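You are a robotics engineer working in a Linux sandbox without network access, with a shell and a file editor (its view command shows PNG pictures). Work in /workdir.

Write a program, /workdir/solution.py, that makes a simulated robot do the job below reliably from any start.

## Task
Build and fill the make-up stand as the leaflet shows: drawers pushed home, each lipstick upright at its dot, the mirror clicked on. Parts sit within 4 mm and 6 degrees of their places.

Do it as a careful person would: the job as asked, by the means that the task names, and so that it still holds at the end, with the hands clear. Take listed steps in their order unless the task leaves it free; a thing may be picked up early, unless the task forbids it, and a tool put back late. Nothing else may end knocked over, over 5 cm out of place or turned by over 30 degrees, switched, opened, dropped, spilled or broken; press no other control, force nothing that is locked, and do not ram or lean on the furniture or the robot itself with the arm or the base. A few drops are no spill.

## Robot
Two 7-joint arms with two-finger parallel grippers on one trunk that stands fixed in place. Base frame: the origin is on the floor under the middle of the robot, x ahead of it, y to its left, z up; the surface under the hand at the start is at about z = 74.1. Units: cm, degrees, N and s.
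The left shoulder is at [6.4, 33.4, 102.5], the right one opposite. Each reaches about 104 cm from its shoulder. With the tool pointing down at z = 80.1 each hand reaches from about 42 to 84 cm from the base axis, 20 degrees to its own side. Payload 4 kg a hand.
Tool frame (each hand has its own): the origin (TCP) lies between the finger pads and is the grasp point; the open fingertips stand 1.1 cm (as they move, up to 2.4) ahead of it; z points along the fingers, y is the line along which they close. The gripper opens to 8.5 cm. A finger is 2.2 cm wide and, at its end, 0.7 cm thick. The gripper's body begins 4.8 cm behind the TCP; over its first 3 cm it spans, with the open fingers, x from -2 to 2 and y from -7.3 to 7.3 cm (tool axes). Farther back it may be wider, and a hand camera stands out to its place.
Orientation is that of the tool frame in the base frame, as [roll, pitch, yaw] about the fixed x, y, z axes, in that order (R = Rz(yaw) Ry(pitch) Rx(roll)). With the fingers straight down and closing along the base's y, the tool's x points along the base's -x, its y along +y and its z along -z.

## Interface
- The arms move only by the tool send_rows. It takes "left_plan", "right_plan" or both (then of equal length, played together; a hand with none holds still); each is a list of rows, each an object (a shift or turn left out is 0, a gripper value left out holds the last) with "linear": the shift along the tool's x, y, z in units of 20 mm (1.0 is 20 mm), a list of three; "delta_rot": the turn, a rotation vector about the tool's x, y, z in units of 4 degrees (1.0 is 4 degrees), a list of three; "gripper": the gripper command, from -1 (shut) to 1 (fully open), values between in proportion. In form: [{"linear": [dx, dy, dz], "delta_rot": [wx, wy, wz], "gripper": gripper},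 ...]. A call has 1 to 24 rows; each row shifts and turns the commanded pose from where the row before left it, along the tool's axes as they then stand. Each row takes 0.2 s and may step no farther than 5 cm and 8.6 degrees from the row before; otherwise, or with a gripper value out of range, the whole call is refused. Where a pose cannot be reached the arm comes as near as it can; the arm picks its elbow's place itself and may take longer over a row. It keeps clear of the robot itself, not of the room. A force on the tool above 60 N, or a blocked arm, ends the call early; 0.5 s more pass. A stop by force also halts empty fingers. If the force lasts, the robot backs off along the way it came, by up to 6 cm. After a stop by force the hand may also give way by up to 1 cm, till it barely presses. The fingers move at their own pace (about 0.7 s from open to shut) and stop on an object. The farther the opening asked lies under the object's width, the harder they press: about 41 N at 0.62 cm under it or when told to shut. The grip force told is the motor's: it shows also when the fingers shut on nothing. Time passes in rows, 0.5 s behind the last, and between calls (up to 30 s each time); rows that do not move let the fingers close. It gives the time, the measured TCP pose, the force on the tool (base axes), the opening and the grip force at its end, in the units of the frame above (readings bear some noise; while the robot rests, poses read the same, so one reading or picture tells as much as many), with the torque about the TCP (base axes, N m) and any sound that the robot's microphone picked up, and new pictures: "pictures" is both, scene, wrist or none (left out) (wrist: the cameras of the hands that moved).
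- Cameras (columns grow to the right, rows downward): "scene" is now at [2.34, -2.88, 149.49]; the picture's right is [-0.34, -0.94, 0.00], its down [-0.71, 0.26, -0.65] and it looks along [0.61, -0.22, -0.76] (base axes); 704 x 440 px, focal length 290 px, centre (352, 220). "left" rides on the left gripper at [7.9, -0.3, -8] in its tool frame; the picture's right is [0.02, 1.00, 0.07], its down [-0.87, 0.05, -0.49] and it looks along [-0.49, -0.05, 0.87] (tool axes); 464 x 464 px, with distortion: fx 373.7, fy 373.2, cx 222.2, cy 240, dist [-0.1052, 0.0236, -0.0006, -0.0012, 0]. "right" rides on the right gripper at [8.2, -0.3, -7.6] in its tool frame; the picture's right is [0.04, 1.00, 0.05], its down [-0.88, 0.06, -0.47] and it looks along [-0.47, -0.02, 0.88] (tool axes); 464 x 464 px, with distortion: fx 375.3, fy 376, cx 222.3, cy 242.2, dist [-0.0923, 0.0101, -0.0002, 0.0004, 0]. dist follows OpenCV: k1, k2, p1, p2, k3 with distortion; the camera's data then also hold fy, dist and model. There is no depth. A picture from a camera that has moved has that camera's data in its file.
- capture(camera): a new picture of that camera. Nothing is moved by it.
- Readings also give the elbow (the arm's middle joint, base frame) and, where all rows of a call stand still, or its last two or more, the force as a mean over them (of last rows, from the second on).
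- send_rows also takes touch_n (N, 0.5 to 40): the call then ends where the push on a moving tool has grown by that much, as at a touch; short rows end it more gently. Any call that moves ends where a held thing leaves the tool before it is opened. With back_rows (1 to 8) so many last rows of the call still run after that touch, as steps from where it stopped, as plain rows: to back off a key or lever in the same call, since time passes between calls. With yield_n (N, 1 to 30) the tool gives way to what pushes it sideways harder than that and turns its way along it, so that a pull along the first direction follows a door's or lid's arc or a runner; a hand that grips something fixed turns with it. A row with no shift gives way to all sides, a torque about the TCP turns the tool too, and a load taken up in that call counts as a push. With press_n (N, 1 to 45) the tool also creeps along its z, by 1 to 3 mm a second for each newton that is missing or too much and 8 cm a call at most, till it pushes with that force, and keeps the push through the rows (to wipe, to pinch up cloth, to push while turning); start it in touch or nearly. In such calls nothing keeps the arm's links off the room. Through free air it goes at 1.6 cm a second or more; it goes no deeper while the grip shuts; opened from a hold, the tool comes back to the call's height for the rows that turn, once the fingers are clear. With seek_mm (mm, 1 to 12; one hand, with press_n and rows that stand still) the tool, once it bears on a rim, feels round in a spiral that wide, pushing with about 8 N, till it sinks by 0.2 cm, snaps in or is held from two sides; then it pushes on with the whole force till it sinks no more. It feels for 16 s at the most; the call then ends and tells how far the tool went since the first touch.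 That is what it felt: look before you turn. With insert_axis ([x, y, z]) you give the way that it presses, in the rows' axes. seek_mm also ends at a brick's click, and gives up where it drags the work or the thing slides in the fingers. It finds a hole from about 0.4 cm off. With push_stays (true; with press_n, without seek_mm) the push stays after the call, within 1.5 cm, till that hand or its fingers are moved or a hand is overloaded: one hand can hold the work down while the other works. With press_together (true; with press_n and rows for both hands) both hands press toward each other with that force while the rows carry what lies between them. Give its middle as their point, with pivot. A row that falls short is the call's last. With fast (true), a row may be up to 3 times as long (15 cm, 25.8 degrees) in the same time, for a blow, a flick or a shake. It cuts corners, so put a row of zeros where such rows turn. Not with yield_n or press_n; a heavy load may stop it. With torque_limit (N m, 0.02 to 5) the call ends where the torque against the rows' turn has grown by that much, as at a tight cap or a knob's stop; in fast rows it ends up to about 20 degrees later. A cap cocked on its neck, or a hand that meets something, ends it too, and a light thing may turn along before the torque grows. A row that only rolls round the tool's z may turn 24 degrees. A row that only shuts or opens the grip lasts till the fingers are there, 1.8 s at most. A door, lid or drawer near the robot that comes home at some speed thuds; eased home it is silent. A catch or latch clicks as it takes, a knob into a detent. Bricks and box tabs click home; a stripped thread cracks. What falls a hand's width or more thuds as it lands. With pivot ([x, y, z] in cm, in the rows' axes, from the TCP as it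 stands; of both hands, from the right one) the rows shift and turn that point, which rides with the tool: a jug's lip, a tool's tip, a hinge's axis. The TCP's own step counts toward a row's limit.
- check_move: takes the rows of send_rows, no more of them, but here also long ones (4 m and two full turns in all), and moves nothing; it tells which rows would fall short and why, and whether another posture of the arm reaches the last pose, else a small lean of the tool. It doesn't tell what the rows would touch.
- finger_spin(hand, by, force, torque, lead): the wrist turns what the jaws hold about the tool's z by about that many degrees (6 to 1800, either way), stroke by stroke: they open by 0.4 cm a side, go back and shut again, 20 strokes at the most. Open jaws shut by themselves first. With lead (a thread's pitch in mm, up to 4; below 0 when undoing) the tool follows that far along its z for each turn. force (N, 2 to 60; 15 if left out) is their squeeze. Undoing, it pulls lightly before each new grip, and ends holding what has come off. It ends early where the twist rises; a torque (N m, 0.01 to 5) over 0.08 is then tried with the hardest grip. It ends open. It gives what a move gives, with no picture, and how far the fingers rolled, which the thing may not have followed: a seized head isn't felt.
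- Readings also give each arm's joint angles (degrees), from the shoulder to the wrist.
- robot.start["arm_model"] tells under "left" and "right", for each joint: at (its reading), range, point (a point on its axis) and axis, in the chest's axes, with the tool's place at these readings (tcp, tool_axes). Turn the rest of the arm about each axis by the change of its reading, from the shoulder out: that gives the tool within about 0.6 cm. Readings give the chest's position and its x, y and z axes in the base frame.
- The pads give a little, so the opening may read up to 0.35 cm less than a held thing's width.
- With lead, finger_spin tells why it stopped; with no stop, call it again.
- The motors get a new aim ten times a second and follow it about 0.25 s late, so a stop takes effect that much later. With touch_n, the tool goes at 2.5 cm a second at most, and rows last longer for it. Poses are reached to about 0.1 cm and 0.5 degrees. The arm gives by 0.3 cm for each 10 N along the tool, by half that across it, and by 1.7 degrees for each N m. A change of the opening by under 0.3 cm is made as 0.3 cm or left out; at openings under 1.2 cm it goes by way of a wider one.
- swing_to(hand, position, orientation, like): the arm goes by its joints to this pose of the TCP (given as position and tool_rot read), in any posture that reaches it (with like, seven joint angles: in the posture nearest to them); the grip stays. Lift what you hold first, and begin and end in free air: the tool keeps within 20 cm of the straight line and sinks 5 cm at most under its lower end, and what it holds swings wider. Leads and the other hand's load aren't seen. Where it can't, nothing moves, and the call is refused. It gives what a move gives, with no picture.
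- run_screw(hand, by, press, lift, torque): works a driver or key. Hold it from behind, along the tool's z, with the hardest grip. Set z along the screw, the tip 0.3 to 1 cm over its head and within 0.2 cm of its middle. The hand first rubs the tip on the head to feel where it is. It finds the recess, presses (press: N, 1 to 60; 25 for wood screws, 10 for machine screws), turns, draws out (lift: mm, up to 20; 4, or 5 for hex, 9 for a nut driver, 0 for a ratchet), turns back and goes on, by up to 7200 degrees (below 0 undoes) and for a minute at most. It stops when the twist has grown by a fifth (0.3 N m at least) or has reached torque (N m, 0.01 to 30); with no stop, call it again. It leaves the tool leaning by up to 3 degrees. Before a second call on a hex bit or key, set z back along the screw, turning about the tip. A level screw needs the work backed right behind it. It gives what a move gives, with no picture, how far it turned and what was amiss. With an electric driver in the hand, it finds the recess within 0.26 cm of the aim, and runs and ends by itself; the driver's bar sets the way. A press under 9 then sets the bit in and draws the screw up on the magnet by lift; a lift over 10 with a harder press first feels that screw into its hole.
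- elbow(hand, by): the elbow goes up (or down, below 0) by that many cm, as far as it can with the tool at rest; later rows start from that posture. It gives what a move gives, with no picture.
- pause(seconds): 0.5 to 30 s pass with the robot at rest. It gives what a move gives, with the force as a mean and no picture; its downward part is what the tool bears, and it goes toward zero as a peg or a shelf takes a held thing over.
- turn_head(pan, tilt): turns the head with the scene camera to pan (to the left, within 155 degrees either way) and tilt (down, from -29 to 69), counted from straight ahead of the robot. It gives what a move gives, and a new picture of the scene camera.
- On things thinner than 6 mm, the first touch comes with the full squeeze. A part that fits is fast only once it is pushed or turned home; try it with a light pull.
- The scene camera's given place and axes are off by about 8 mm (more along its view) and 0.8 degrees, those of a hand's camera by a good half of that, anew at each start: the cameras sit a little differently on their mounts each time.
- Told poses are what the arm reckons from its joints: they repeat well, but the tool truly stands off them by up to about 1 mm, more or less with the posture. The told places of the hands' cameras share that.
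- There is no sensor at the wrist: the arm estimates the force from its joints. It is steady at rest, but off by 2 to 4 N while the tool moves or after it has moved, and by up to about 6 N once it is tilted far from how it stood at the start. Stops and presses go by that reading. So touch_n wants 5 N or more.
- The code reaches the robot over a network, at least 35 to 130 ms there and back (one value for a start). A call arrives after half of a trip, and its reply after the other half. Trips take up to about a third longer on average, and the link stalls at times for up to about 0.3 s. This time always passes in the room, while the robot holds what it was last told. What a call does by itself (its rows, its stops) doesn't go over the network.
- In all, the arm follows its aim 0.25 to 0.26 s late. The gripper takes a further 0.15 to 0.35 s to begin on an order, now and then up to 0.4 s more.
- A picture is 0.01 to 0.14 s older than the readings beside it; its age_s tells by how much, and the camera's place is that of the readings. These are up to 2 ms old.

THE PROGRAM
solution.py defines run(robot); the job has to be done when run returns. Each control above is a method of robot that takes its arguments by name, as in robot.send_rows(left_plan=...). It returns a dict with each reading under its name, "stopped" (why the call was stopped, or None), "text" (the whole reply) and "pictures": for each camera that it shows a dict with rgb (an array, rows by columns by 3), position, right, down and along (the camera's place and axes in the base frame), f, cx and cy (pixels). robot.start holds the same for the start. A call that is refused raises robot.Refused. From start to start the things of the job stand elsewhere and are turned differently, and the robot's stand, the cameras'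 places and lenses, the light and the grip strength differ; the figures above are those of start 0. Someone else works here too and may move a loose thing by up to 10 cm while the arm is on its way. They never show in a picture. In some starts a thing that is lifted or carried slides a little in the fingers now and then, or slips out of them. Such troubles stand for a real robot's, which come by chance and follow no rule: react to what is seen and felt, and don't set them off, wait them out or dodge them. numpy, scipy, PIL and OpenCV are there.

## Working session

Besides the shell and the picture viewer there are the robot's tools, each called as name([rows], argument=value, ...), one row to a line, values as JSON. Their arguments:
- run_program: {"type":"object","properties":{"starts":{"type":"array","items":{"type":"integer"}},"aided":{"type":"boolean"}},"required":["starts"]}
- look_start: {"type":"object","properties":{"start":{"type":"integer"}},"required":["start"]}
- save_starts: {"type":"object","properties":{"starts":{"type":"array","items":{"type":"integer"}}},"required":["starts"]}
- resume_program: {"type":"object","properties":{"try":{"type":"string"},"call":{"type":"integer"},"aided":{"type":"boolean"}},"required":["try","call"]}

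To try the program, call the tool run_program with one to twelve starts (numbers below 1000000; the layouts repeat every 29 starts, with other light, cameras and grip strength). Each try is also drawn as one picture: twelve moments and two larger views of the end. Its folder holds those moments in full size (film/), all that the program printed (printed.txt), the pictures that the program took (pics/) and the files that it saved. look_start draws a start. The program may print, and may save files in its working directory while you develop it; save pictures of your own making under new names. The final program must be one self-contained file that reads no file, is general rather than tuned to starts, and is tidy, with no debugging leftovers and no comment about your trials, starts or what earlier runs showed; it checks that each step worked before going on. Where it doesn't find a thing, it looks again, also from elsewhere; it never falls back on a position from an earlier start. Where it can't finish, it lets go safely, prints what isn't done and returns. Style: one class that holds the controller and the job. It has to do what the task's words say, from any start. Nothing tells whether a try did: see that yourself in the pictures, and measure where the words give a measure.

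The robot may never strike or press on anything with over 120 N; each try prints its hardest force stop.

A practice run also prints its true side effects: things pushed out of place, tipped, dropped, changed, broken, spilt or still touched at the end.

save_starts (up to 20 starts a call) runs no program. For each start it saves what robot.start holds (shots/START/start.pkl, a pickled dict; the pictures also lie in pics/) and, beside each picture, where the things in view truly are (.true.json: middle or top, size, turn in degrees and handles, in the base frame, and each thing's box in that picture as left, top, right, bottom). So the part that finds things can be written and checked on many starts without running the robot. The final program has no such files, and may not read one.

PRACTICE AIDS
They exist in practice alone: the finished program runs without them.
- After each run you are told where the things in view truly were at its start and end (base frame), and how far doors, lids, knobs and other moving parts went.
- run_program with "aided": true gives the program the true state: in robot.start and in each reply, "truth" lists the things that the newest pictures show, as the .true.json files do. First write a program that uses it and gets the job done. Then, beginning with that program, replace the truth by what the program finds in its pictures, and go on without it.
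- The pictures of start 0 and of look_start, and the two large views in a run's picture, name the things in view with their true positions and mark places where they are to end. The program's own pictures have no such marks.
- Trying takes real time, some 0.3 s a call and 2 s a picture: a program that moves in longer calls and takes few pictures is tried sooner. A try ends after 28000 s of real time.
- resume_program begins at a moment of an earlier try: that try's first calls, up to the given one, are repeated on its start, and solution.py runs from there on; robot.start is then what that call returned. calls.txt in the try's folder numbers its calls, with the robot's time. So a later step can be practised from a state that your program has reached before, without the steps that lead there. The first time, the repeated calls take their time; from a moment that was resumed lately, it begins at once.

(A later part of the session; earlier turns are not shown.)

```bash
cd /workdir && cat src/a_geo.py src/b_shape.py src/c_parts.py
```

```text
"""Builds and fills the make-up stand. Lengths are in cm, angles in degrees, poses are 4 x 4 matrices."""
import contextlib
import functools
import heapq
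import itertools
from types import SimpleNamespace as Record

import cv2
import numpy as np
from scipy.optimize import linear_sum_assignment
from scipy.spatial import KDTree
from scipy.spatial.transform import Rotation

# ---------------------------------------------------------------- poses

X, Y, Z = np.eye(3)
norm = np.linalg.norm


def pose(place=(0, 0, 0), axes=np.eye(3)):
    result = np.eye(4)
    result[:3, :3], result[:3, 3] = axes, place
    return result


def shift(x=0., y=0., z=0.):
    return pose((x, y, z))


def turn(axis, angle=1.):
    return pose(axes=cv2.Rodrigues(np.radians(angle) * np.asarray(axis, float))[0])


def inverse(frame):
    return pose(-frame[:3, 3] @ frame[:3, :3], frame[:3, :3].T)


def apply(frame, points):
    return np.asarray(points) @ frame[:3, :3].T + frame[:3, 3]


def rotation_vector(frame):
    return Rotation.from_matrix(frame[:3, :3]).as_rotvec(degrees=True)


def nudged(frame, step):
    """The frame shifted by step[:3] and turned by step[3:6], in its own axes."""
    return frame @ pose(step[:3]) @ turn(step[3:6])


def difference(start, end):
    """The step for which nudged(start, step) is end."""
    between = inverse(start) @ end
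    return np.r_[between[:3, 3], rotation_vector(between)]


def apart(first, second):
    """Distance and angle between two poses."""
    step = difference(first, second)
    return norm(step[:3]), norm(step[3:])


def levelled(frame, z):
    return shift(frame[0, 3], frame[1, 3], z) @ turn(Z, heading(frame[:, 0]))


def unit(vectors):
    return vectors / np.maximum(norm(vectors, axis=-1, keepdims=True), 1e-9)


def wrapped(angle, period=360.):
    return (angle + period / 2) % period - period / 2


def heading(vector):
    return np.degrees(np.arctan2(vector[1], vector[0]))


def angle_between(first, second):
    return np.degrees(np.arctan2(norm(np.cross(first, second)), np.dot(first, second)))


def aligning(start, end):
    """The smallest turn that takes one direction into another."""
    return turn(unit(np.cross(start, end)), angle_between(start, end))


# ---------------------------------------------------------------- arms

SIDES = {'left': 1, 'right': -1}
OTHER = {'left': 'right', 'right': 'left'}
UPPER_ARM, FOREARM, WRIST_TO_TCP = 42.08, 31.44, 30.95
FINGERS_DOWN = turn(X, 180)


def shoulder(hand):
    return np.array([6., 33. * SIDES[hand], 102.5])


def arm_links(hand, tools, swivel=0.):
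    """Upper arm, forearm and elbow axis for an array of tool poses, with the elbow swivelled from straight up."""
    reach = tools[:, :3, 3] - WRIST_TO_TCP * tools[:, :3, 2] - shoulder(hand)
    length = np.clip(norm(reach, axis=1, keepdims=True), 15, UPPER_ARM + FOREARM - 1e-3)
    ahead = unit(reach)
    across = unit(np.cross(Z, ahead))
    up = np.cos(np.radians(swivel)) * np.cross(ahead, across) + np.sin(np.radians(swivel)) * across
    along = (UPPER_ARM ** 2 - FOREARM ** 2 + length ** 2) / (2 * length)
    upper = along * ahead + np.sqrt(UPPER_ARM ** 2 - along ** 2) * up
    return upper, length * ahead - upper, np.cross(up, ahead)


def posture(hand, tools, swivel=0.):
    """Joint angles for an array of tool poses."""
    tools = np.asarray(tools)
    *links, hinge = arm_links(hand, tools, swivel)
    upper, lower = (np.stack([np.cross(hinge, link), hinge, link], axis=2) for link in map(unit, links))
    wrist = lower.transpose(0, 2, 1) @ tools[:, :3, :3] * [-1, -1, 1]

    def ball_joint(m):
        return [np.arctan2(m[:, 1, 2], m[:, 0, 2]), np.arccos(np.clip(m[:, 2, 2], -1, 1)),
                np.arctan2(m[:, 2, 1], -m[:, 2, 0])]

    bend = np.arccos(np.clip((upper[:, :, 2] * lower[:, :, 2]).sum(1), -1, 1))
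    side = SIDES[hand]
    return np.degrees(ball_joint(upper) + [bend] + ball_joint(wrist)).T * [-side, 1, side, 1, side, 1, side]


def arm_balls(hand, tools):
    """Balls (x, y, z, radius) that enclose an arm at each of the tool poses."""
    tools = np.asarray(tools)
    upper, lower, _ = arm_links(hand, tools)
    balls = [((tools @ [x, 0, z, 1])[:, :3], radius)
             for x, z, radius in ((0, -1, 5.5), (0, -7, 7.5), (8, -9.5, 3), (1.5, -15, 7.5), (0, -23, 5.5))]
    balls += [(shoulder(hand) + upper + share * lower, 6) for share in (.25, .5, .75, 1)]
    balls += [(shoulder(hand) + share * upper, 7) for share in (.5, .75, 1)]
    return np.vstack([np.c_[centres, np.full(len(tools), radius)] for centres, radius in balls])


def ball_gap(first, second):
    return (norm(first[:, None, :3] - second[:, :3], axis=2) - first[:, None, 3] - second[:, 3]).min()


def drawn_in(hand, tool):
    """The tool pose, shifted level toward the shoulder where the arm would be overstretched."""
    reach = tool[:3, 3] - WRIST_TO_TCP * tool[:3, 2] - shoulder(hand)
    excess = norm(reach[:2]) - np.sqrt(max(70.5 ** 2 - reach[2] ** 2, 0))
    return pose(-max(excess, 0) * unit(reach * [1, 1, 0])) @ tool


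def ease(hand, tools):
    """Degrees to spare at each tool pose, to the joints' ends, a straight wrist and an upright upper arm; the elbow may stray."""
    q = np.array([posture(hand, tools, swivel) for swivel in (0, -25, 25)]).transpose(2, 0, 1)
    ends = np.minimum(112 - q[5], 166 - abs(q[6])) - [[0], [5], [5]]
    wrist = np.minimum(2 * (q[5] - 8), 170 - abs(q[4]))
    upper_arm = 12 + 2 * q[1, 0] * np.sign(100 - abs(q[0, 0]))
    return np.min([q[3, 0] - 22, 138 - q[3, 0], ends.max(0), wrist.min(0), upper_arm], axis=0)


def rows_through(poses, **more):
    return [{'linear': (step[:3] / 2).tolist(), 'delta_rot': (step[3:] / 4).tolist(), **more}
            for step in map(difference, poses, poses[1:])]


def route(hand, stops, roll):
    """Poses through the stops in small steps; the tool spins the way round that the last joint, now at roll, allows."""
    def steps(start, end, extra_spin):
        swing = rotation_vector(aligning(start[:3, 2], end[:3, 2]))
        spin = heading((inverse(turn(swing) @ start) @ end)[:, 0]) + extra_spin
        count = int(np.ceil(max(norm(end[:3, 3] - start[:3, 3]) / 4.5, np.hypot(spin, norm(swing)) / 8.2) - 1e-3))
        return [pose(start[:3, 3] * (1 - t) + end[:3, 3] * t, (turn(swing, t) @ start @ turn(Z, spin * t))[:3, :3])
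                for t in np.arange(1, count + 1) / max(count, 1)]

    path = stops[:1]
    for first, second in zip(stops, stops[1:]):
        rolls = np.unwrap(np.r_[roll, posture(hand, path + steps(first, second, 0))[:, 6]], period=360)
        path = path + steps(first, second, -360 * SIDES[hand] * round(rolls[-1] / 360))
    return path[1:] + stops[-1:] * 2


# ---------------------------------------------------------------- shapes
# A shape is made of solids (boxes and rods), which block the hand and the view, and of the edges that a camera sees.

EDGE_STEP, SKIN_STEP = .35, .6


def spaced(low, high, step):
    return np.linspace(low, high, int((high - low) / step + .87) + 1)


def line(start, end, faces=((0, 0, 0), (0, 0, 0)), step=EDGE_STEP):
    """A straight edge; faces holds the normals of the faces that meet there, times their widths."""
    start, end = np.array(start, float), np.array(end, float)
    count = int(norm(end - start) / step + .37) or 1
    return [('edge', np.r_[start + t * (end - start), unit(end - start), faces[0], faces[1], 0])
            for t in (np.arange(count) + .7) / (count + .4)]


def ring(centre, radius, axes=(X, Y)):
    count = int(10 + 9 * radius + .37)
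    angles = np.arange(count) * 2 * np.pi / count
    return [('edge', np.r_[centre + radius * (c * axes[0] + s * axes[1]), c * axes[1] - s * axes[0], np.zeros(7)])
            for c, s in zip(np.cos(angles), np.sin(angles))]


def rim(x, y, z, half_x, half_y):
    corners = [(x + a * half_x, y + b * half_y, z) for a, b in ((-1, -1), (1, -1), (1, 1), (-1, 1), (-1, -1))]
    return sum((line(*pair) for pair in zip(corners, corners[1:])), [])


def flanks(x, y, heights, radii):
    """The outline of a round upright body, which lies wherever the camera's rays graze it."""
    return [('edge', np.r_[x, y, z, Z, np.zeros(6), side * radius])
            for z, radius in np.broadcast(heights, radii) for side in (-1, 1)]


def box(xs, ys, zs, colour, edged=True):
    """A box between limits; a single number means plus and minus that much."""
    limits = np.array([(-span, span) if np.isscalar(span) else sorted(span) for span in (xs, ys, zs)], float)
    centre, half = limits.mean(1), np.ptp(limits, axis=1) / 2
    items = [('solid', pose(centre), half, False, colour)]
    for axis, a, b in itertools.product(range(3) if edged else (), (-1, 1), (-1, 1)):
        along, first, second = np.roll(np.eye(3), -axis, 0) * [[1], [a], [b]]
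        middle = centre + (first + second) * half
        items += line(middle - along * half, middle + along * half,
                      (first * 2 * abs(second @ half), second * 2 * abs(first @ half)))
    return items


def rod(x, y, zs, radius, colour, edged=True):
    items = [('solid', shift(x, y, np.mean(zs)), np.array([radius, radius, np.ptp(zs) / 2]), True, colour)]
    return items + (flanks(x, y, spaced(zs[0] + .25, zs[1] - .25, EDGE_STEP), radius) if edged else [])


def skin_of(half, is_round):
    """Points on a solid's surface, each with its normal."""
    rows = []
    if is_round:
        for radius in spaced(0, half[0], SKIN_STEP):
            for angle in spaced(0, 2 * np.pi, SKIN_STEP / max(radius, .1))[1:]:
                out = np.array([np.cos(angle), np.sin(angle), 0])
                if radius < half[0]:
                    rows += [np.r_[radius * out + side * half[2] * Z, side * Z] for side in (-1, 1)]
                else:
                    rows += [np.r_[radius * out + z * Z, out] for z in spaced(-half[2], half[2], SKIN_STEP)]
        return np.array(rows)
    grid = np.stack(np.meshgrid(*[spaced(-h, h, min(SKIN_STEP, h)) for h in half]), -1).reshape(-1, 3)
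    outside = abs(grid) > half - 1e-6
    grid, outside = grid[outside.any(1)], outside[outside.any(1)]
    return np.c_[grid, np.eye(3)[(outside / half).argmax(1)] * np.sign(grid)]


def shape(items, skin=True):
    frames, halves, rounds, colours = map(np.array, zip(*[item[1:] for item in items if item[0] == 'solid']))
    edges = np.array([item[1] for item in items if item[0] == 'edge']).reshape(-1, 13)
    result = Record(frames=frames, halves=halves, rounds=rounds, points=edges[:, :3], tangents=edges[:, 3:6],
                    faces=edges[:, 6:12].reshape(-1, 2, 3), radii=edges[:, 12])
    octagon = np.array([(np.cos(angle), np.sin(angle), z) for angle in np.arange(8) * np.pi / 4 for z in (-1, 1)])
    result.corners = np.array([apply(frame, half * (octagon if is_round else octagon.round()))
                               for frame, half, is_round in zip(frames, halves, rounds)])
    result.low, result.high = result.corners.min((0, 1)), result.corners.max((0, 1))
    result.centre, result.radius = (result.low + result.high) / 2, norm(result.high - result.low) / 2
    if skin:
        skins = [skin_of(*solid) for solid in zip(result.halves, rounds)]
        points = np.vstack([apply(frame, rows[:, :3]) for frame, rows in zip(frames, skins)])
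        normals = np.vstack([rows[:, 3:] @ frame[:3, :3].T for frame, rows in zip(frames, skins)])
        bare = distance_to(result, points + .05 * normals) > .02
        result.skin, result.normals = points[bare], normals[bare]
        result.colours = np.repeat(colours, [len(rows) for rows in skins])[bare]
    return result


def rescale(body, factor):
    body.radius *= factor
    for lengths in (body.frames[:, :3, 3], body.halves, body.points, body.radii, body.low, body.high, body.centre,
                    body.corners, body.skin):
        lengths *= factor


def in_solids(body, points):
    return (points[None] - body.frames[:, None, :3, 3]) @ body.frames[:, :3, :3]


def distance_to(body, points):
    """Signed distance from points in a shape's frame to its solids."""
    local = in_solids(body, points)
    over = abs(local) - body.halves[:, None]
    rods = body.rounds
    over[rods, :, 0] = np.hypot(local[rods, :, 0], local[rods, :, 1]) - body.halves[rods, None, 0]
    over[rods, :, 1] = -99
    a, b, c = over.transpose(2, 0, 1)
    outside = np.sqrt(np.maximum(a, 0) ** 2 + np.maximum(b, 0) ** 2 + np.maximum(c, 0) ** 2)
    return (outside + np.minimum(np.maximum(np.maximum(a, b), c), 0)).min(0)


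def hidden_by(body, eye, points, grow):
    """Which points a shape hides from an eye, all in the shape's frame."""
    start = in_solids(body, eye[None])
    ray = in_solids(body, points) - start + 1e-9
    half = body.halves[:, None] + grow
    first, second = (-half - start) / ray, (half - start) / ray
    enter, leave = np.minimum(first, second), np.maximum(first, second)
    rods = body.rounds
    a, b = (ray[rods, :, :2] ** 2).sum(2), (ray[rods, :, :2] * start[rods, :, :2]).sum(2)
    root = np.sqrt(np.maximum(b * b - a * ((start[rods, :, :2] ** 2).sum(2) - half[rods, :, 0] ** 2), 0))
    enter[rods, :, :2], leave[rods, :, :2] = ((-b - root) / a)[..., None], ((-b + root) / a)[..., None]
    return (np.maximum(enter.max(2), 3 / norm(points - eye, axis=1)) < np.minimum(leave.min(2), 1)).any(0)


def gap_to(body, frame, points, enough):
    """The distance from a placed shape to the nearest of the points, counted up to what is enough."""
    local = (points - frame[:3, 3]) @ frame[:3, :3]
    for axis in range(3):
        local = local[abs(local[:, axis] - body.centre[axis]) < body.high[axis] - body.centre[axis] + enough]
    return distance_to(body, local).min(initial=enough)


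def plan_gaps(frames, points, area):
    """The distances, seen from above, from a rectangle at each of the frames to each of the points."""
    frames = np.asarray(frames)
    local = (points - frames[:, None, :2, 3]) @ frames[:, :2, :2]
    return np.hypot(*(np.maximum(abs(local[..., i] - (low + high) / 2) - (high - low) / 2, 0) for i, (low, high) in enumerate(area)))


def excluding(items, others):
    return [item for item in items if all(item is not other for other in others)]


def thing(name, body, frame=None, hand=None):
    """A shape at a pose; the pose is in the tool frame while a hand carries it."""
    return Record(name=name, shape=body, pose=frame, hand=hand, sunk=0., stays=False, place=None)


# ---------------------------------------------------------------- the parts
# Each part's frame lies at the middle of its foot, as the part sits in the stand: x along the stand, y to its rear.
# The sizes are nominal; the kit's true scale is measured in the pictures.

SLOTS = (-11.8, 0., 11.8)
HOLES = (-9., -5.4, -1.8, 1.8, 5.4, 9.)
CUPS = {'powder brush': (-10., 10.), 'shadow brush': (-5.6, 5.6)}
BAYS = (-5.9, 5.9)
FOOTPRINT = np.array([(-13.2, 13.2), (-7.5, 7.5)])
FORECOURT = np.array([(-11.3, 11.3), (-21.6, -7.5)])  # where the drawers are led in
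ROUND = 24
SHADES = ('ruby', 'rose', 'coral', 'plum', 'cocoa', 'onyx')
SLOT_Y, GROOVE_Y, DRAWER_Y, HOLE_Y, DOT_Y, CUP_Y = .1, 6.55, .2, .1, -1.68, 5.2
BASE_TOP, TAB, STOREY, DECK_TOP, HOLE_FLOOR, HOLDER_TOP, CUP_TOP, POST_TOP, PIN = 1.4, .8, 5.8, .9, 1.3, 2.9, 3.7, 7., 1.25


def base_items():
    items = box(13.2, 7.5, (.22, BASE_TOP), 'wood') + box(12.4, 6.7, (0, .22), '', False)
    return items + rim(0, GROOVE_Y, BASE_TOP, 12.05, .335) + sum((rim(x, SLOT_Y, BASE_TOP, .44, 2.55) for x in SLOTS), [])


def upright_items():
    items = [item for item in box(.4, 6, (TAB, TAB + STOREY), 'wood') if item[0] == 'solid' or abs(item[1][1]) > 2.5]
    return items + [item for item in box(.38, 2.48, (.05, 7.3), 'wood')
                    if item[0] == 'solid' or not TAB < item[1][2] < TAB + STOREY]


def deck_items():
    items = box(13.2, (-6.6, 7.4), (0, DECK_TOP), 'wood') + box(10.8, (-2.4, 1.8), (DECK_TOP, HOLDER_TOP), 'white')
    items += box(1.18, (CUP_Y - 1.18, CUP_Y + 1.18), (DECK_TOP, CUP_TOP), 'brass') + rim(0, CUP_Y, CUP_TOP, .64, .64)
    for x in SLOTS[::2]:
        items += rim(x, 0, DECK_TOP, .44, 2.55)
    for x in HOLES:
        items += ring((x, HOLE_Y, HOLDER_TOP), 1.) + ring((x, DOT_Y, HOLDER_TOP), .47)
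    for x in sum(CUPS.values(), ()):
        items += rod(x, CUP_Y, (DECK_TOP, CUP_TOP), .9, 'brass')
    return items


def drawer_items():
    items = [item for item in box(5.35, 6, (0, 5.45), 'pink') if item[0] == 'edge'] + rim(0, 0, 5.45, 4.96, 5.61)
    for side in (-1, 1):
        items += box((4.96 * side, 5.35 * side), 6, (0, 5.45), 'pink', False)
        items += box(5.35, (5.61 * side, 6 * side), (0, 5.45), 'pink', False)
    return items + box(5.35, 6, (0, .4), 'pink', False) + box(.75, (-7.95, -6), (2.05, 4.1), 'brass')


def lipstick_items(shade):
    items = rod(0, 0, (0, 2.55), .94, 'brass') + rod(0, 0, (2.55, 7.1), .94, shade)
    return items + ring(.05 * Z, .92) + ring(2.55 * Z, .94) + ring(7.08 * Z, .92)


def brush_items(handle, head, heights, radii):
    items = rod(0, 0, (0, 7.5), .6, handle) + rod(0, 0, (7.5, 9.5), .6, 'brass') + ring(.05 * Z, .58) + ring(7.5 * Z, .6)
    for low, high, radius in zip(heights, heights[1:], radii):
        items += rod(0, 0, (low, high), radius, head, False)
    return items


def mirror_items():
    disc = shift(z=5.65) @ turn(X, 90)
    items = [('solid', disc, np.array([4, 4, .42]), True, 'brass'), ('solid', disc, np.array([3.7, 3.7, .6]), True, '')]
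    for radius, y in ((4, -.42), (4, .42), (3.7, -.6), (3.7, .6)):
        items += ring((0, y, 5.65), radius, (X, Z))
    return items + rod(0, 0, (0, 1.7), .86, 'brass') + ring(.05 * Z, .84)


def leaflet_items():
    """The board, with the wooden patches of its two boldest drawings."""
    patches = ((6.1, 18.4), (1.7, 3.5)), ((6.1, 18.4), (5.4, 7.7)), ((-5, -1), (2.4, 4))
    return box(20.9, (0, .2), (0, 29.7), '') + sum((box(xs, (-.06, 0), zs, 'wood', False) for xs, zs in patches), [])


def grips(width, closing, xs, ys, zs, cost=0., leans=range(-60, 61, 10), reach=1.):
    """Ways to hold a part: the fingers close along an axis, lean about it and reach so far past one of the points."""
    return [Record(width=width, closing=closing, point=np.array(point, float), lean=lean, flip=flip, reach=reach,
                   cost=cost + .6 * norm(np.abs(point) - np.abs([xs[0], ys[0], zs[0]])),
                   axes=aligning(Y, closing) @ turn(Y, lean) @ FINGERS_DOWN @ turn(Z, flip))
            for point in itertools.product(xs, ys, zs) for flip in (0, 180) for lean in leans]


def low_grips(width, closing, xs, ys, zs, height, downs=(-90, 90)):
    """Grips for a fallen part, whose points lie at that height above the table; at the leans in downs the tool points down."""
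    return [grip for down in downs for tilt in (0, -15, 15, -30, 30) for slope in [np.radians(abs(tilt))]
            for grip in grips(width, closing, xs, ys, zs, 8 + .15 * abs(tilt) / height, [down + tilt],
                              (.95 * height - .14 - 1.1 * np.sin(slope)) / np.cos(slope))]


def tipped(axis, *angles):
    return [turn(axis, angle) for angle in angles]


PUSHES = grips(0, X, [0], [-13], [3.5], leans=range(-30, 61, 15)) + grips(0, Y, [0], [-13], [3], 2, range(-45, 46, 15))


def all_kinds():
    """Each kind of thing: how many ways round it looks the same, its grips, the depth of its seat, the ways in which it
    may fall, and how high it stands at first and how deep in its holder."""
    def kind(items, symmetry, holds=(), depth=0., falls=tipped(X, 25, 50, 72, 90, 108), stance=pose(), sunk=0.):
        return Record(shape=shape(items), symmetry=symmetry, stance=stance, sunk=sunk, depth=depth, falls=falls,
                      turns=np.array([turn(Z, 360 * i / symmetry) for i in range(symmetry)]),
                      grips=[grip for grip in holds if symmetry == 1 or grip.closing[2] or not grip.flip])

    raised, cup, leaning = shift(z=.38), CUP_TOP - DECK_TOP, (0, 18, 36, 54, 72, 90)
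    upright = (grips(.8, X, [0], [0, -2, 2, -4.6, 4.6], [5.2, 6.2]) + grips(.8, X, [0], [0], [6.95], 4)
               + grips(.8, X, [0], [0], [7.7], 30) + low_grips(STOREY, Z, [0], [-4.2, 4.2], [TAB + STOREY / 2], .4))
    panel = grips(.6, Y, [-2.5, 2.5, -5, 5, -8, 8], [0], [4.4, 5.5]) + low_grips(6.47, Z, [0, -4, 4, -8, 8], [0], [3.27], .3, [0])
    deck = grips(4.2, Y, [0, -2.8, 2.8, -7, 7], [-.3], [2.3, 2.7]) + grips(2.36, X, [0], [CUP_Y], [2.7], 5)
    drawer = (grips(.39, Y, [-2.4, 2.4], [-5.8], [4]) + grips(.39, Y, [0], [5.8], [4], 3)
              + grips(.39, X, [-5.15, 5.15], [-3.5], [4], 9) + grips(1.5, X, [0], [-7.4, -7.9], [3.1], 6, range(-30, 211, 15))
              + grips(2.05, Z, [0], [-7.4], [3.08], 9, range(-90, 91, 30)))
    brush = grips(1.2, Y, [0], [0], [7, 6, 8, 4.5]) + low_grips(1.2, Y, [0], [0], [7, 3.5], .6)
    post = grips(1.2, Y, [0], [0], [5.4]) + low_grips(1.2, Y, [0], [0], [5.4, 2], .6)
    mirror = grips(1.2, Y, [0], [0], [6.7]) + low_grips(1.72, X, [0], [0], [.2], .86)
    lipstick = grips(1.88, Y, [0], [0], [5.3]) + low_grips(1.88, Y, [0], [0], [5.3, 1.8], .94)
    return {
        'base': kind(base_items(), 1, falls=()),
        'upright': kind(upright_items(), 2, upright, TAB, tipped(Y, *leaning), raised, 1.2),
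        'back panel': kind(box(12, .3, (.03, 6.5), 'white'), 2, panel, TAB, tipped(X, *leaning), raised),
        'deck': kind(deck_items(), 1, deck, TAB, ()),
        'drawer': kind(drawer_items(), 1, drawer, falls=tipped(X, -90, -15, 15, 180) + tipped(Y, -90, -15, 15, 90)),
        'powder brush': kind(brush_items('onyx', 'sable', (9.5, 10.6, 12.8, 13.4), (.9, 1.3, .9)),
                             ROUND, brush, cup, stance=raised, sunk=2.3),
        'shadow brush': kind(brush_items('teal', 'cream', (9.5, 11.1, 11.8), (.55, .35)), ROUND, brush, cup, stance=raised, sunk=2.3),
        'post': kind(box(.6, .6, (0, POST_TOP), 'brass') + rod(0, 0, (POST_TOP, POST_TOP + PIN), .29, 'brass'),
                     4, post, cup, stance=raised, sunk=2.3),
        'mirror': kind(mirror_items(), 2, mirror, PIN, tipped(X, 20, 45, 70, 90, 105), shift(z=.9)),
        'leaflet': kind(leaflet_items(), 1, falls=(), stance=turn(X, -30)),
        **{shade + ' lipstick': kind(lipstick_items(shade), ROUND, lipstick, HOLDER_TOP - HOLE_FLOOR) for shade in SHADES}}


def resting(body, turned):
    """The pose in which a shape, so turned, lies on the floor of its frame."""
    corners = apply(turned, body.corners)
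    return shift(*-apply(turned, body.centre)[:2], -corners[..., 2].min()) @ turned


def seat_of(place):
    return place.host.part.pose @ place.seat


def fingertip(opening):
    """How far the fingertips stand ahead of the TCP."""
    return np.sqrt(5.749 ** 2 - (opening / 2 - .57) ** 2) - 3.3


@functools.lru_cache(maxsize=None)
def hand_shape(opening, skin=False):
    gap, tip = opening / 2, fingertip(opening)
    boxes = [(2, 6.3 + gap / 4, (-9.8, -4.75)), ((-5.4, -3), 1.5, (-12.3, -8.2)),
             ((6.4, 9.9), 1.7, (-11.6, -7.6)), ((3, 8), 1.7, (-14, -10.5)), ((3.8, 7.6), 4.7, (-17, -14))]
    items = rod(0, 0, (-14, -8.5), 3.9, '', False) + rod(0, 0, (-36, -14), 4.9, '', False)
    for side in (-1, 1):
        def span(inner, outer):
            return side * inner, side * min(outer, 7.4)

        boxes += [(1.1, span(gap, gap + .7), (tip - 3.75, tip)), (.8, span(gap + .1, gap + 1.25), (tip - 4.2, tip - .65)),
                  (1.35, span(gap + .1, gap + 3), (tip - 5.8, tip - 4.2)),
                  (1.95, span(gap + .1, gap + 1.4), (tip - 5.8, tip - 4.4)),
                  (1.95, span(.7 * gap + .2, gap + 4.4), (-4.75, tip - 5.6))]
        for x, y in ((1.103, .156), (1.103, .664), (-1.088, .005)):
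            items += line((x, side * (gap + y), tip - 3.4), (x, side * (gap + y), tip - .5), step=.2)
        items += line((-.7, side * gap, tip + .01), (.7, side * gap, tip + .01), step=.15)
        for x, z in ((1.06, tip - .272), (1.1, tip - 3.732)):
            items += line((x, side * (gap + .18), z), (x, side * (gap + .6), z), step=.05)
    return shape(items + sum((box(*limits, '', False) for limits in boxes), []), skin)
```

```bash
cd /workdir && cat src/d_edge.py src/e_find.py
```

```text
# ---------------------------------------------------------------- fitting shapes to the edges in pictures

def told_camera(picture):
    axes = np.array([picture['right'], picture['down'], picture['along']]).T
    return pose(picture['position'], Rotation.from_matrix(axes).as_matrix())


def make_view(name, picture, mount, tools, hands):
    """A picture with all that is needed to place it; mount and error are the corrections to its told pose."""
    return Record(name=name, rgb=picture['rgb'], told=told_camera(picture), mount=mount, tools=tools, hands=hands,
                  error=Record(pose=pose()), centre=np.array([picture['cx'], picture['cy']]) - .5,
                  focal=np.array([picture['f'], picture.get('fy', picture['f'])]), lens=picture.get('dist', [0] * 5),
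                  smooth=cv2.GaussianBlur(picture['rgb'].astype(np.float32), (0, 0), .7), tones=None)


def camera_of(view, subject=None):
    """The camera's pose; the arm's error plays no part for what rides on the camera's own hand."""
    frame = view.told @ view.mount.pose
    return frame if subject is not None and subject.hand == view.name else frame @ view.error.pose


def placed(subject, view):
    return view.tools[subject.hand] @ subject.pose if subject.hand else subject.pose


def project(view, camera, points):
    local = (points - camera[:3, 3]) @ camera[:3, :3]
    depth = np.maximum(local[..., 2], 1e-3)
    x, y = local[..., 0] / depth, local[..., 1] / depth
    k1, k2, p1, p2, k3 = view.lens
    r = np.minimum(x * x + y * y, 1.6)
    gain = 1 + r * (k1 + r * (k2 + r * k3)) + np.clip(2 * (p1 * y + p2 * x), -.02, .02)
    return np.stack([x * gain + p2 * r, y * gain + p1 * r], -1) * view.focal + view.centre


def inside(view, pixels, border=3):
    return ((pixels > border) & (pixels < np.array(view.rgb.shape[1::-1]) - 1 - border)).all(-1)


def sample(image, pixels):
    grid = np.clip(pixels, -9, 9999).astype(np.float32)
    values = cv2.remap(image, grid.reshape(len(grid), -1, 2), None, cv2.INTER_LINEAR, borderMode=cv2.BORDER_REPLICATE)
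    return values.reshape(pixels.shape[:-1] + image.shape[2:])


def unhidden(eye, points, blockers):
    """Which points an eye sees past the blockers, given as (shape, pose, margin)."""
    seen, rays = np.ones(len(points), bool), unit(points - eye)
    for body, frame, margin in blockers:
        towards = apply(frame, body.centre) - eye
        near = seen & (towards @ towards - (rays @ towards) ** 2 < body.radius ** 2)
        if near.any():
            back = inverse(frame)
            seen[near] = ~hidden_by(body, apply(back, eye), apply(back, points[near]), margin)
    return seen


def visible(view, points, things, subject=None):
    camera = camera_of(view, subject)
    seen = inside(view, project(view, camera, points))
    if seen.any():
        blockers = [(item, -.04) for item in things] + [(hand, .12) for hand in view.hands if hand is not subject]
        seen[seen] = unhidden(camera[:3, 3], points[seen], [(item.shape, placed(item, view), m) for item, m in blockers])
    return seen


def sighting(view, subject, others):
    """The edge points of a thing that a view should show."""
    body, frame = subject.shape, placed(subject, view)
    to_eye = apply(inverse(frame), camera_of(view, subject)[:3, 3]) - body.points
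    level = to_eye * [1, 1, 0]
    lean = np.minimum(abs(body.radii) / (norm(level, axis=1) + 1e-9), 1)[:, None]
    points = (body.points + abs(body.radii)[:, None] * lean * unit(level)
              + body.radii[:, None] * np.sqrt(1 - lean ** 2) * np.cross(Z, unit(level)))
    pixels_per_cm = view.focal[0] / norm(to_eye, axis=1)
    widths = (body.faces @ unit(to_eye)[:, :, None])[..., 0].min(1) * pixels_per_cm
    crease = widths > 0
    spacing = EDGE_STEP * pixels_per_cm * norm(np.cross(body.tangents, unit(to_eye)), axis=1)
    keep = ~(crease & (widths < 3)) & (lean[:, 0] < .7) & ((points[:, 2] > subject.sunk) | (subject.sunk == 0))
    keep &= visible(view, apply(frame, points), [subject] + excluding(others, [subject]), subject)
    weights = np.where(crease, .5, 1) * np.minimum(spacing / 4, 1)
    return Record(view=view, subject=subject, points=points[keep], tangents=body.tangents[keep], weights=weights[keep])


def sightings(views, subjects, others=()):
    found = [sighting(view, subject, others) for view in views for subject in subjects]
    return [seen for seen in found if len(seen.points) > 3]


def riding(seen, carrier):
    """A sighting as a part of another thing, to which its subject is fixed."""
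    seat = inverse(carrier.pose) @ seen.subject.pose
    return Record(view=seen.view, subject=carrier, points=apply(seat, seen.points), tangents=seen.tangents @ seat[:3, :3].T,
                  weights=seen.weights)


def finger_sightings(views):
    return [sighting(view, view.hands[0], ()) for view in views]


def scan(seen, reach):
    """Samples how strong the picture's edges are across each edge point, in half pixels to either side."""
    view = seen.view
    frame, camera = placed(seen.subject, view), camera_of(view, seen.subject)
    seen.world = apply(frame, seen.points)
    pixels = project(view, camera, seen.world + .01 * np.array([0 * X, X, Y, Z])[:, None])
    seen.pixels, slopes = pixels[0], (pixels[1:] - pixels[0]) / .01
    along = unit(np.einsum('ink,ni->nk', slopes, seen.tangents @ frame[:3, :3].T))
    seen.across = along[:, ::-1] * [1, -1]
    seen.gain = np.einsum('ink,nk->ni', slopes, seen.across)
    steps = np.arange(-2 * reach - 1, 2 * reach + 2) / 2
    track = seen.pixels[:, None] + steps[:, None] * seen.across[:, None]
    colours = sum(sample(view.smooth, track + side * along[:, None]) for side in (-1.3, 0, 1.3)) / 3
    seen.contrast = cv2.GaussianBlur(norm(colours[:, 2:] - colours[:, :-2], axis=2), (5, 1), .9)


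def match(seen, tolerance):
    """Finds the offset, in pixels, from each edge point to the picture's edge that suits it best."""
    reach = int(2.5 * tolerance + 2)
    scan(seen, reach)
    before, here, after = seen.contrast[:, :-2], seen.contrast[:, 1:-1], seen.contrast[:, 2:]
    peak = (here >= before) & (here > after)
    offsets = (np.arange(1 - 2 * reach, 2 * reach) + (before - after) / np.minimum(2 * (before + after) - 4 * here, -1e-6)) / 2
    strength = peak * here ** 2 / (here ** 2 + 6. ** 2)
    best = (strength * here ** .3 * np.exp(-.5 * np.minimum((offsets / tolerance) ** 2, 50))).argmax(1)[:, None]
    seen.strength = np.take_along_axis(strength, best, 1)[:, 0]
    seen.offsets = np.take_along_axis(offsets * peak, best, 1)[:, 0]


def leverage(seen, frame):
    """Pixels that each edge point moves for a step of the given frame."""
    moments = np.cross(seen.world - frame[:3, 3], seen.gain)
    return np.c_[seen.gain @ frame[:3, :3], np.radians(moments) @ frame[:3, :3]]


def normal_equations(all_seen, free, tolerance, extra=None, extras=0):
    """Least-squares terms of the matched edges; free lists (record, spread of its six steps, expected pose)."""
    slots = {id(record): 6 * i + np.arange(6) for i, (record, _, _) in enumerate(free)}
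    prior = np.r_[np.concatenate([np.maximum(spread, 1e-4) for _, spread, _ in free]) ** -2, np.ones(extras)]
    matrix = np.diag(prior)
    vector = prior * np.r_[np.concatenate([difference(r.pose, expected) for r, _, expected in free]), np.zeros(extras)]
    for seen in all_seen:
        match(seen, tolerance)
        view, subject = seen.view, seen.subject
        by_camera = -leverage(seen, camera_of(view, subject))
        movers = [(subject, leverage(seen, placed(subject, view))), (view.mount, by_camera)]
        movers += [(view.error, by_camera)] if subject.hand != view.name else []
        blocks = [(slots[id(record)], block) for record, block in movers if id(record) in slots]
        blocks += [(6 * len(free) + np.arange(extras), extra(seen))] if extras else []
        columns, jacobian = np.concatenate([b[0] for b in blocks]), np.hstack([b[1] for b in blocks])
        weights = seen.weights * seen.strength / (1 + (seen.offsets / tolerance) ** 2) ** 2 / tolerance ** 2
        matrix[np.ix_(columns, columns)] += jacobian.T * weights @ jacobian
        vector[columns] += jacobian.T @ (weights * seen.offsets)
    return matrix, vector


def adjust(all_seen, free, tolerances=(2.5, 1.5, 1., .8, .8), extra=None, extras=0):
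    """Moves the free poses until the edges agree; returns the last step and its covariance."""
    for tolerance in tolerances:
        matrix, vector = normal_equations(all_seen, free, tolerance, extra, extras)
        step = np.linalg.solve(matrix, vector)
        for i, (record, _, _) in enumerate(free):
            record.pose = nudged(record.pose, step[6 * i:])
    return step, np.linalg.inv(matrix)


def search(all_seen, record, spread, moves):
    """Moves a pose to where most edges are met, anywhere within its spread; moves gives the pixels per step."""
    if not all_seen:
        return
    spread, rows = np.asarray(spread, float), []
    for seen in all_seen:
        scan(seen, 1)
    typical = np.concatenate([norm(moves(seen) * spread, axis=1) for seen in all_seen])
    reach, stride = int(np.clip(3 * np.percentile(typical, 90), 4, 70)), 1 + len(typical) // 350
    for seen in all_seen:
        scan(seen, reach)
        rows.append(np.c_[moves(seen), seen.weights[:, None] * seen.contrast / (seen.contrast + 15)][::stride])
    rows = np.vstack(rows).astype(np.float32)
    levers, profiles = rows[:, :6], np.pad(rows[:, 6:], ((0, 0), (1, 1)))
    starts = np.arange(len(rows)) * profiles.shape[1] + 2 * reach + 1
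    random = np.random.default_rng(0)
    best = np.zeros((1, 6))
    for width, count in ((1.1, 4000), (.35, 2000), (.15, 1500), (.06, 1000)):
        blurred = cv2.GaussianBlur(profiles, (0, 1), max(.25 * width * np.median(typical), .6), sigmaY=.01).ravel()
        steps = np.vstack([best, best[np.arange(count) % len(best)] + width * random.normal(size=(count, 6))])
        offsets = np.rint((2 * steps * spread).astype(np.float32) @ levers.T).astype(np.int32)
        scores = blurred[starts + np.clip(offsets, -2 * reach - 1, 2 * reach + 1)].sum(1)
        scores *= 1 - .004 * (steps ** 2 @ (spread > 0))
        best = steps[np.argsort(-scores)[:count // 60]]
    record.pose = nudged(record.pose, best[0] * spread)


def support(all_seen):
    """The share of the expected edges that the pictures show, and how much of them should be in sight."""
    met = total = 0.
    for seen in all_seen:
        match(seen, 1.)
        met += (seen.weights * seen.strength * np.exp(-.5 * (seen.offsets / 1.2) ** 2)).sum()
        total += seen.weights.sum()
    return met / max(total, 1e-9), total


def fit(subject, views, spread, others=(), wide=True):
    """Fits a thing's pose to the views; returns its support, the amount in sight and the pose's covariance."""
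    free = [(subject, np.asarray(spread, float), subject.pose)]
    all_seen = sightings(views, [subject], others)
    if wide and all_seen:
        search(all_seen, subject, spread, lambda seen: leverage(seen, placed(subject, seen.view)))
        adjust(all_seen, free, (2.,))
        all_seen = sightings(views, [subject], others)
    _, covariance = adjust(all_seen, free, (1.5, 1., .8, .8))
    return Record(covariance=covariance, **dict(zip(('support', 'amount'), support(all_seen))))


# ---------------------------------------------------------------- finding things by their colours
# A colour is told against the table's: log ratios of red to green and of green to blue, and log brightness.

COLOURS = {  # name: (middle, spread)
    'table': ((0, 0, -.1), (.07, .08, .25)), 'white': ((.03, .05, .45), (.08, .1, .17)),
    'dark': ((.28, .22, -.6), (.13, .12, .35)), 'pale': ((.2, .45, .42), (.12, .14, .2)),
    'wood': ((.25, .52, 0), (.14, .22, .5)), 'brass': ((.26, .7, -.3), (.15, .27, .5)),
    'gleam': ((.26, .7, -.3), (.15, .27, .5)),
    'pink': ((.42, .01, .15), (.14, .09, .35)), 'sable': ((.3, .23, -.26), (.1, .1, .3)),
    'cream': ((.13, .22, .3), (.1, .1, .3)), 'teal': ((-.75, 0, -.4), (.3, .14, .35)),
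    'ruby': ((1.34, -.16, 0), (.3, .2, .35)), 'rose': ((.48, -.17, .15), (.14, .1, .35)),
    'coral': ((.62, .55, .25), (.15, .17, .3)), 'plum': ((.54, -.63, -.34), (.2, .2, .35)),
    'cocoa': ((.45, .28, -.53), (.14, .13, .3)), 'onyx': ((.05, .03, -1.25), (.14, .14, .3))}
CELL = .4
GRID_ORIGIN, GRID_CELLS = np.array([20., -90.]), (248, 464)


def cells_of(points):
    return tuple(np.clip(np.rint((points[:, :2] - GRID_ORIGIN) / CELL), 0, np.array(GRID_CELLS) - 1).astype(int).T)


def table_colour(views, height):
    """The commonest colour that one camera sees at the table's height, as log RGB."""
    points = np.stack(np.meshgrid(np.arange(50., 90), np.arange(-45., 50), height), -1).reshape(-1, 3)
    logs = np.log(4 + np.vstack([sample(view.smooth, project(view, camera_of(view), points))[visible(view, points, [])]
                                 for view in views]))
    hues = logs - logs.mean(1, keepdims=True)
    alike = max((norm(hues - hue, axis=1) < .05 for hue in hues[::len(hues) // 200 + 1]), key=np.sum)
    return hues[alike].mean(0) + np.median(logs[alike].mean(1))


def uncovered(view, things):
    """A mask of the pixels that show neither a hand nor one of the things."""
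    mask, camera = np.ones(view.rgb.shape[:2], np.float32), camera_of(view)
    for blocker in list(things) + view.hands:
        corners = apply(placed(blocker, view), blocker.shape.corners)
        for pixels in project(view, camera, corners[apply(inverse(camera), corners)[..., 2].min(1) > 1]):
            cv2.fillConvexPoly(mask, cv2.convexHull(np.clip(pixels, -3000, 3000).astype(np.int32)), 0)
    return cv2.erode(mask, np.ones((3, 3)))


def tones(view):
    """A view's colours against the table's, with the fall of the light over the picture taken out."""
    if view.tones is None:
        red, green, blue = cv2.split(np.log(view.smooth + 4) - view.mount.table.astype(np.float32))
        level = np.maximum(np.maximum(red, green), blue)
        bare = (np.hypot(red - green, green - blue) < .1) * (abs(level) < .8) * uncovered(view, [])
        sums = cv2.GaussianBlur(cv2.resize(np.dstack([bare * level, bare]), (29, 29), interpolation=cv2.INTER_AREA), (0, 0), 3)
        level -= cv2.resize(sums[..., 0] / (sums[..., 1] + .03), level.shape[::-1])
        view.tones = np.dstack([red - green, green - blue, level])
    return view.tones


def likeness(values, colour):
    """How surely each of the tones is that colour, rather than the table's, a rival's or some other."""
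    def closeness(name):
        middle, spread = np.float32(COLOURS[name])
        return np.exp(-.5 * np.minimum((values - middle) ** 2 @ spread ** -2, 50))

    rivals = SHADES if colour in SHADES else ('gleam', 'dark') if colour == 'gleam' else (colour,)
    return closeness(colour) / (sum(map(closeness, rivals)) + closeness('table') + .02)


def layer_maker(views, known, height, area=1, doubt=.6):
    """Returns a function that maps, over an area of the table, where all views show a colour at a height above it."""
    masks = [uncovered(view, known) for view in views]
    knots = GRID_ORIGIN + CELL * (8 * np.stack(np.indices(np.array(GRID_CELLS) // 8), -1) + 3.5)

    @functools.lru_cache(maxsize=None)
    def pictures(colour):
        return [np.dstack([likeness(tones(view), colour) * mask, mask]) for view, mask in zip(views, masks)]

    @functools.lru_cache(maxsize=None)
    def layer(colour, z):
        points = np.dstack([knots, np.full(knots.shape[:2], height + z)])
        grids = [np.clip(project(view, camera_of(view), points), -9999, 9999).astype(np.float32) for view in views]
        sums = sum(cv2.remap(picture, cv2.resize(grid, GRID_CELLS[::-1]), None, cv2.INTER_LINEAR)
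                   for grid, picture in zip(grids, pictures(colour)))
        return area * sums[..., 0] / (sums[..., 1] + doubt)

    return layer


def table_area(views, height):
    """The cells that lie on the table top."""
    bare = np.uint8(layer_maker(views, [], height, doubt=.05)('table', 0) > .42)
    bare = cv2.morphologyEx(bare, cv2.MORPH_OPEN, np.ones((7, 7)))
    count, labels, stats, _ = cv2.connectedComponentsWithStats(bare)
    patches = [label for label in range(1, count) if stats[label, cv2.CC_STAT_AREA] > .15 * bare.sum()]
    return cv2.fillConvexPoly(0 * bare, cv2.convexHull(cv2.findNonZero(np.uint8(np.isin(labels, patches)))), 1)


def spread_out(points, count):
    """So many of the points that lie far from each other."""
    chosen, distances = [], np.full(len(points), np.inf)
    for _ in range(min(count, len(points))):
        chosen.append(distances.argmax())
        distances = np.minimum(distances, norm(points - points[chosen[-1]], axis=1))
    return points[chosen]


def marks_of(body, stance, sunk):
    """Weighted points at which a shape so standing shows each of its colours, and points beside it where it doesn't."""
    points, normals = apply(stance, body.skin), body.normals @ stance[:3, :3].T
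    looks = np.select([(body.colours == 'wood') & (normals[:, 2] > .7), body.colours == 'brass'], ['pale', 'gleam'], body.colours)
    usable = (looks != '') & (body.skin[:, 2] >= sunk) & (normals[:, 2] > np.where(np.isin(looks, ('wood', 'white')), .4, -.4))
    colours, counts = np.unique(looks[usable], return_counts=True)
    marks = []
    for colour, share in zip(colours, np.sqrt(counts) / np.sqrt(counts).sum()):
        own = usable & (looks == colour)
        beside = np.vstack([points[own] + apply(turn(Z, angle), X) for angle in range(0, 360, 45)])
        beside = beside[KDTree(points[own, :2]).query(beside[:, :2])[0] > .9]
        for places, weight in (((points - .2 * normals)[own], share), (beside, -.8 * share)):
            places = spread_out(places, int(40 * share) + 1)
            marks += [Record(place=place, colour=colour, weight=np.float32(weight / len(places))) for place in places]
    return marks


def proposals(marks, period, layer, area):
    """Yields the level poses in an area at which the marks are met best, each with its score."""
    places = np.array([mark.place for mark in marks])
    rows, columns = np.nonzero(area)
    corner = np.array([rows.min(), columns.min()])
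    area = area[corner[0]:rows.max() + 1, corner[1]:columns.max() + 1]
    layers = [mark.weight * np.pad(layer(mark.colour, round(mark.place[2] / .7) * .7), 90) for mark in marks]
    yaws = np.arange(0, period, min(15., 45 / norm(places[:, :2], axis=1).max()))
    scores = np.zeros((len(yaws),) + area.shape, np.float32)
    for score, yaw in zip(scores, yaws):
        for (i, j), padded in zip(np.rint(apply(turn(Z, yaw), places)[:, :2] / CELL).astype(int) + corner + 90, layers):
            score += padded[i:i + area.shape[0], j:j + area.shape[1]]
        score *= area
    while True:
        k, i, j = np.unravel_index(scores.argmax(), scores.shape)
        yield scores[k, i, j], shift(*(GRID_ORIGIN + CELL * (corner + (i, j)))) @ turn(Z, yaws[k])
        scores[abs(wrapped(yaws - yaws[k], period)) < 25, max(i - 4, 0):i + 5, max(j - 4, 0):j + 5] = 0


def colour_match(subject, views, others):
    """How well the views show each of a thing's colours where it should be; a colour out of sight counts as doubtful."""
    body = subject.shape
    _, labels, counts = np.unique(body.colours, return_inverse=True, return_counts=True)
    picks = np.flatnonzero(~np.isin(body.colours, ('', 'white')) & (body.skin[:, 2] >= subject.sunk)
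                           & (np.random.default_rng(0).random(len(labels)) < 250 / counts[labels]))
    found = {colour: [.2] for colour in body.colours[picks]}
    for view in views if found else ():
        frame, camera = placed(subject, view), camera_of(view, subject)
        points = apply(frame, body.skin[picks])
        seen = (body.normals[picks] @ frame[:3, :3].T * unit(camera[:3, 3] - points)).sum(1) > .3
        seen &= visible(view, points, [subject] + excluding(others, [subject]), subject)
        for colour in set(body.colours[picks][seen]):
            pixels = project(view, camera, points[seen & (body.colours[picks] == colour)])
            found[colour].extend(likeness(sample(tones(view), pixels), colour))
    return np.prod([np.mean(values) ** (1 / len(found)) for values in found.values()]) if found else .72
```

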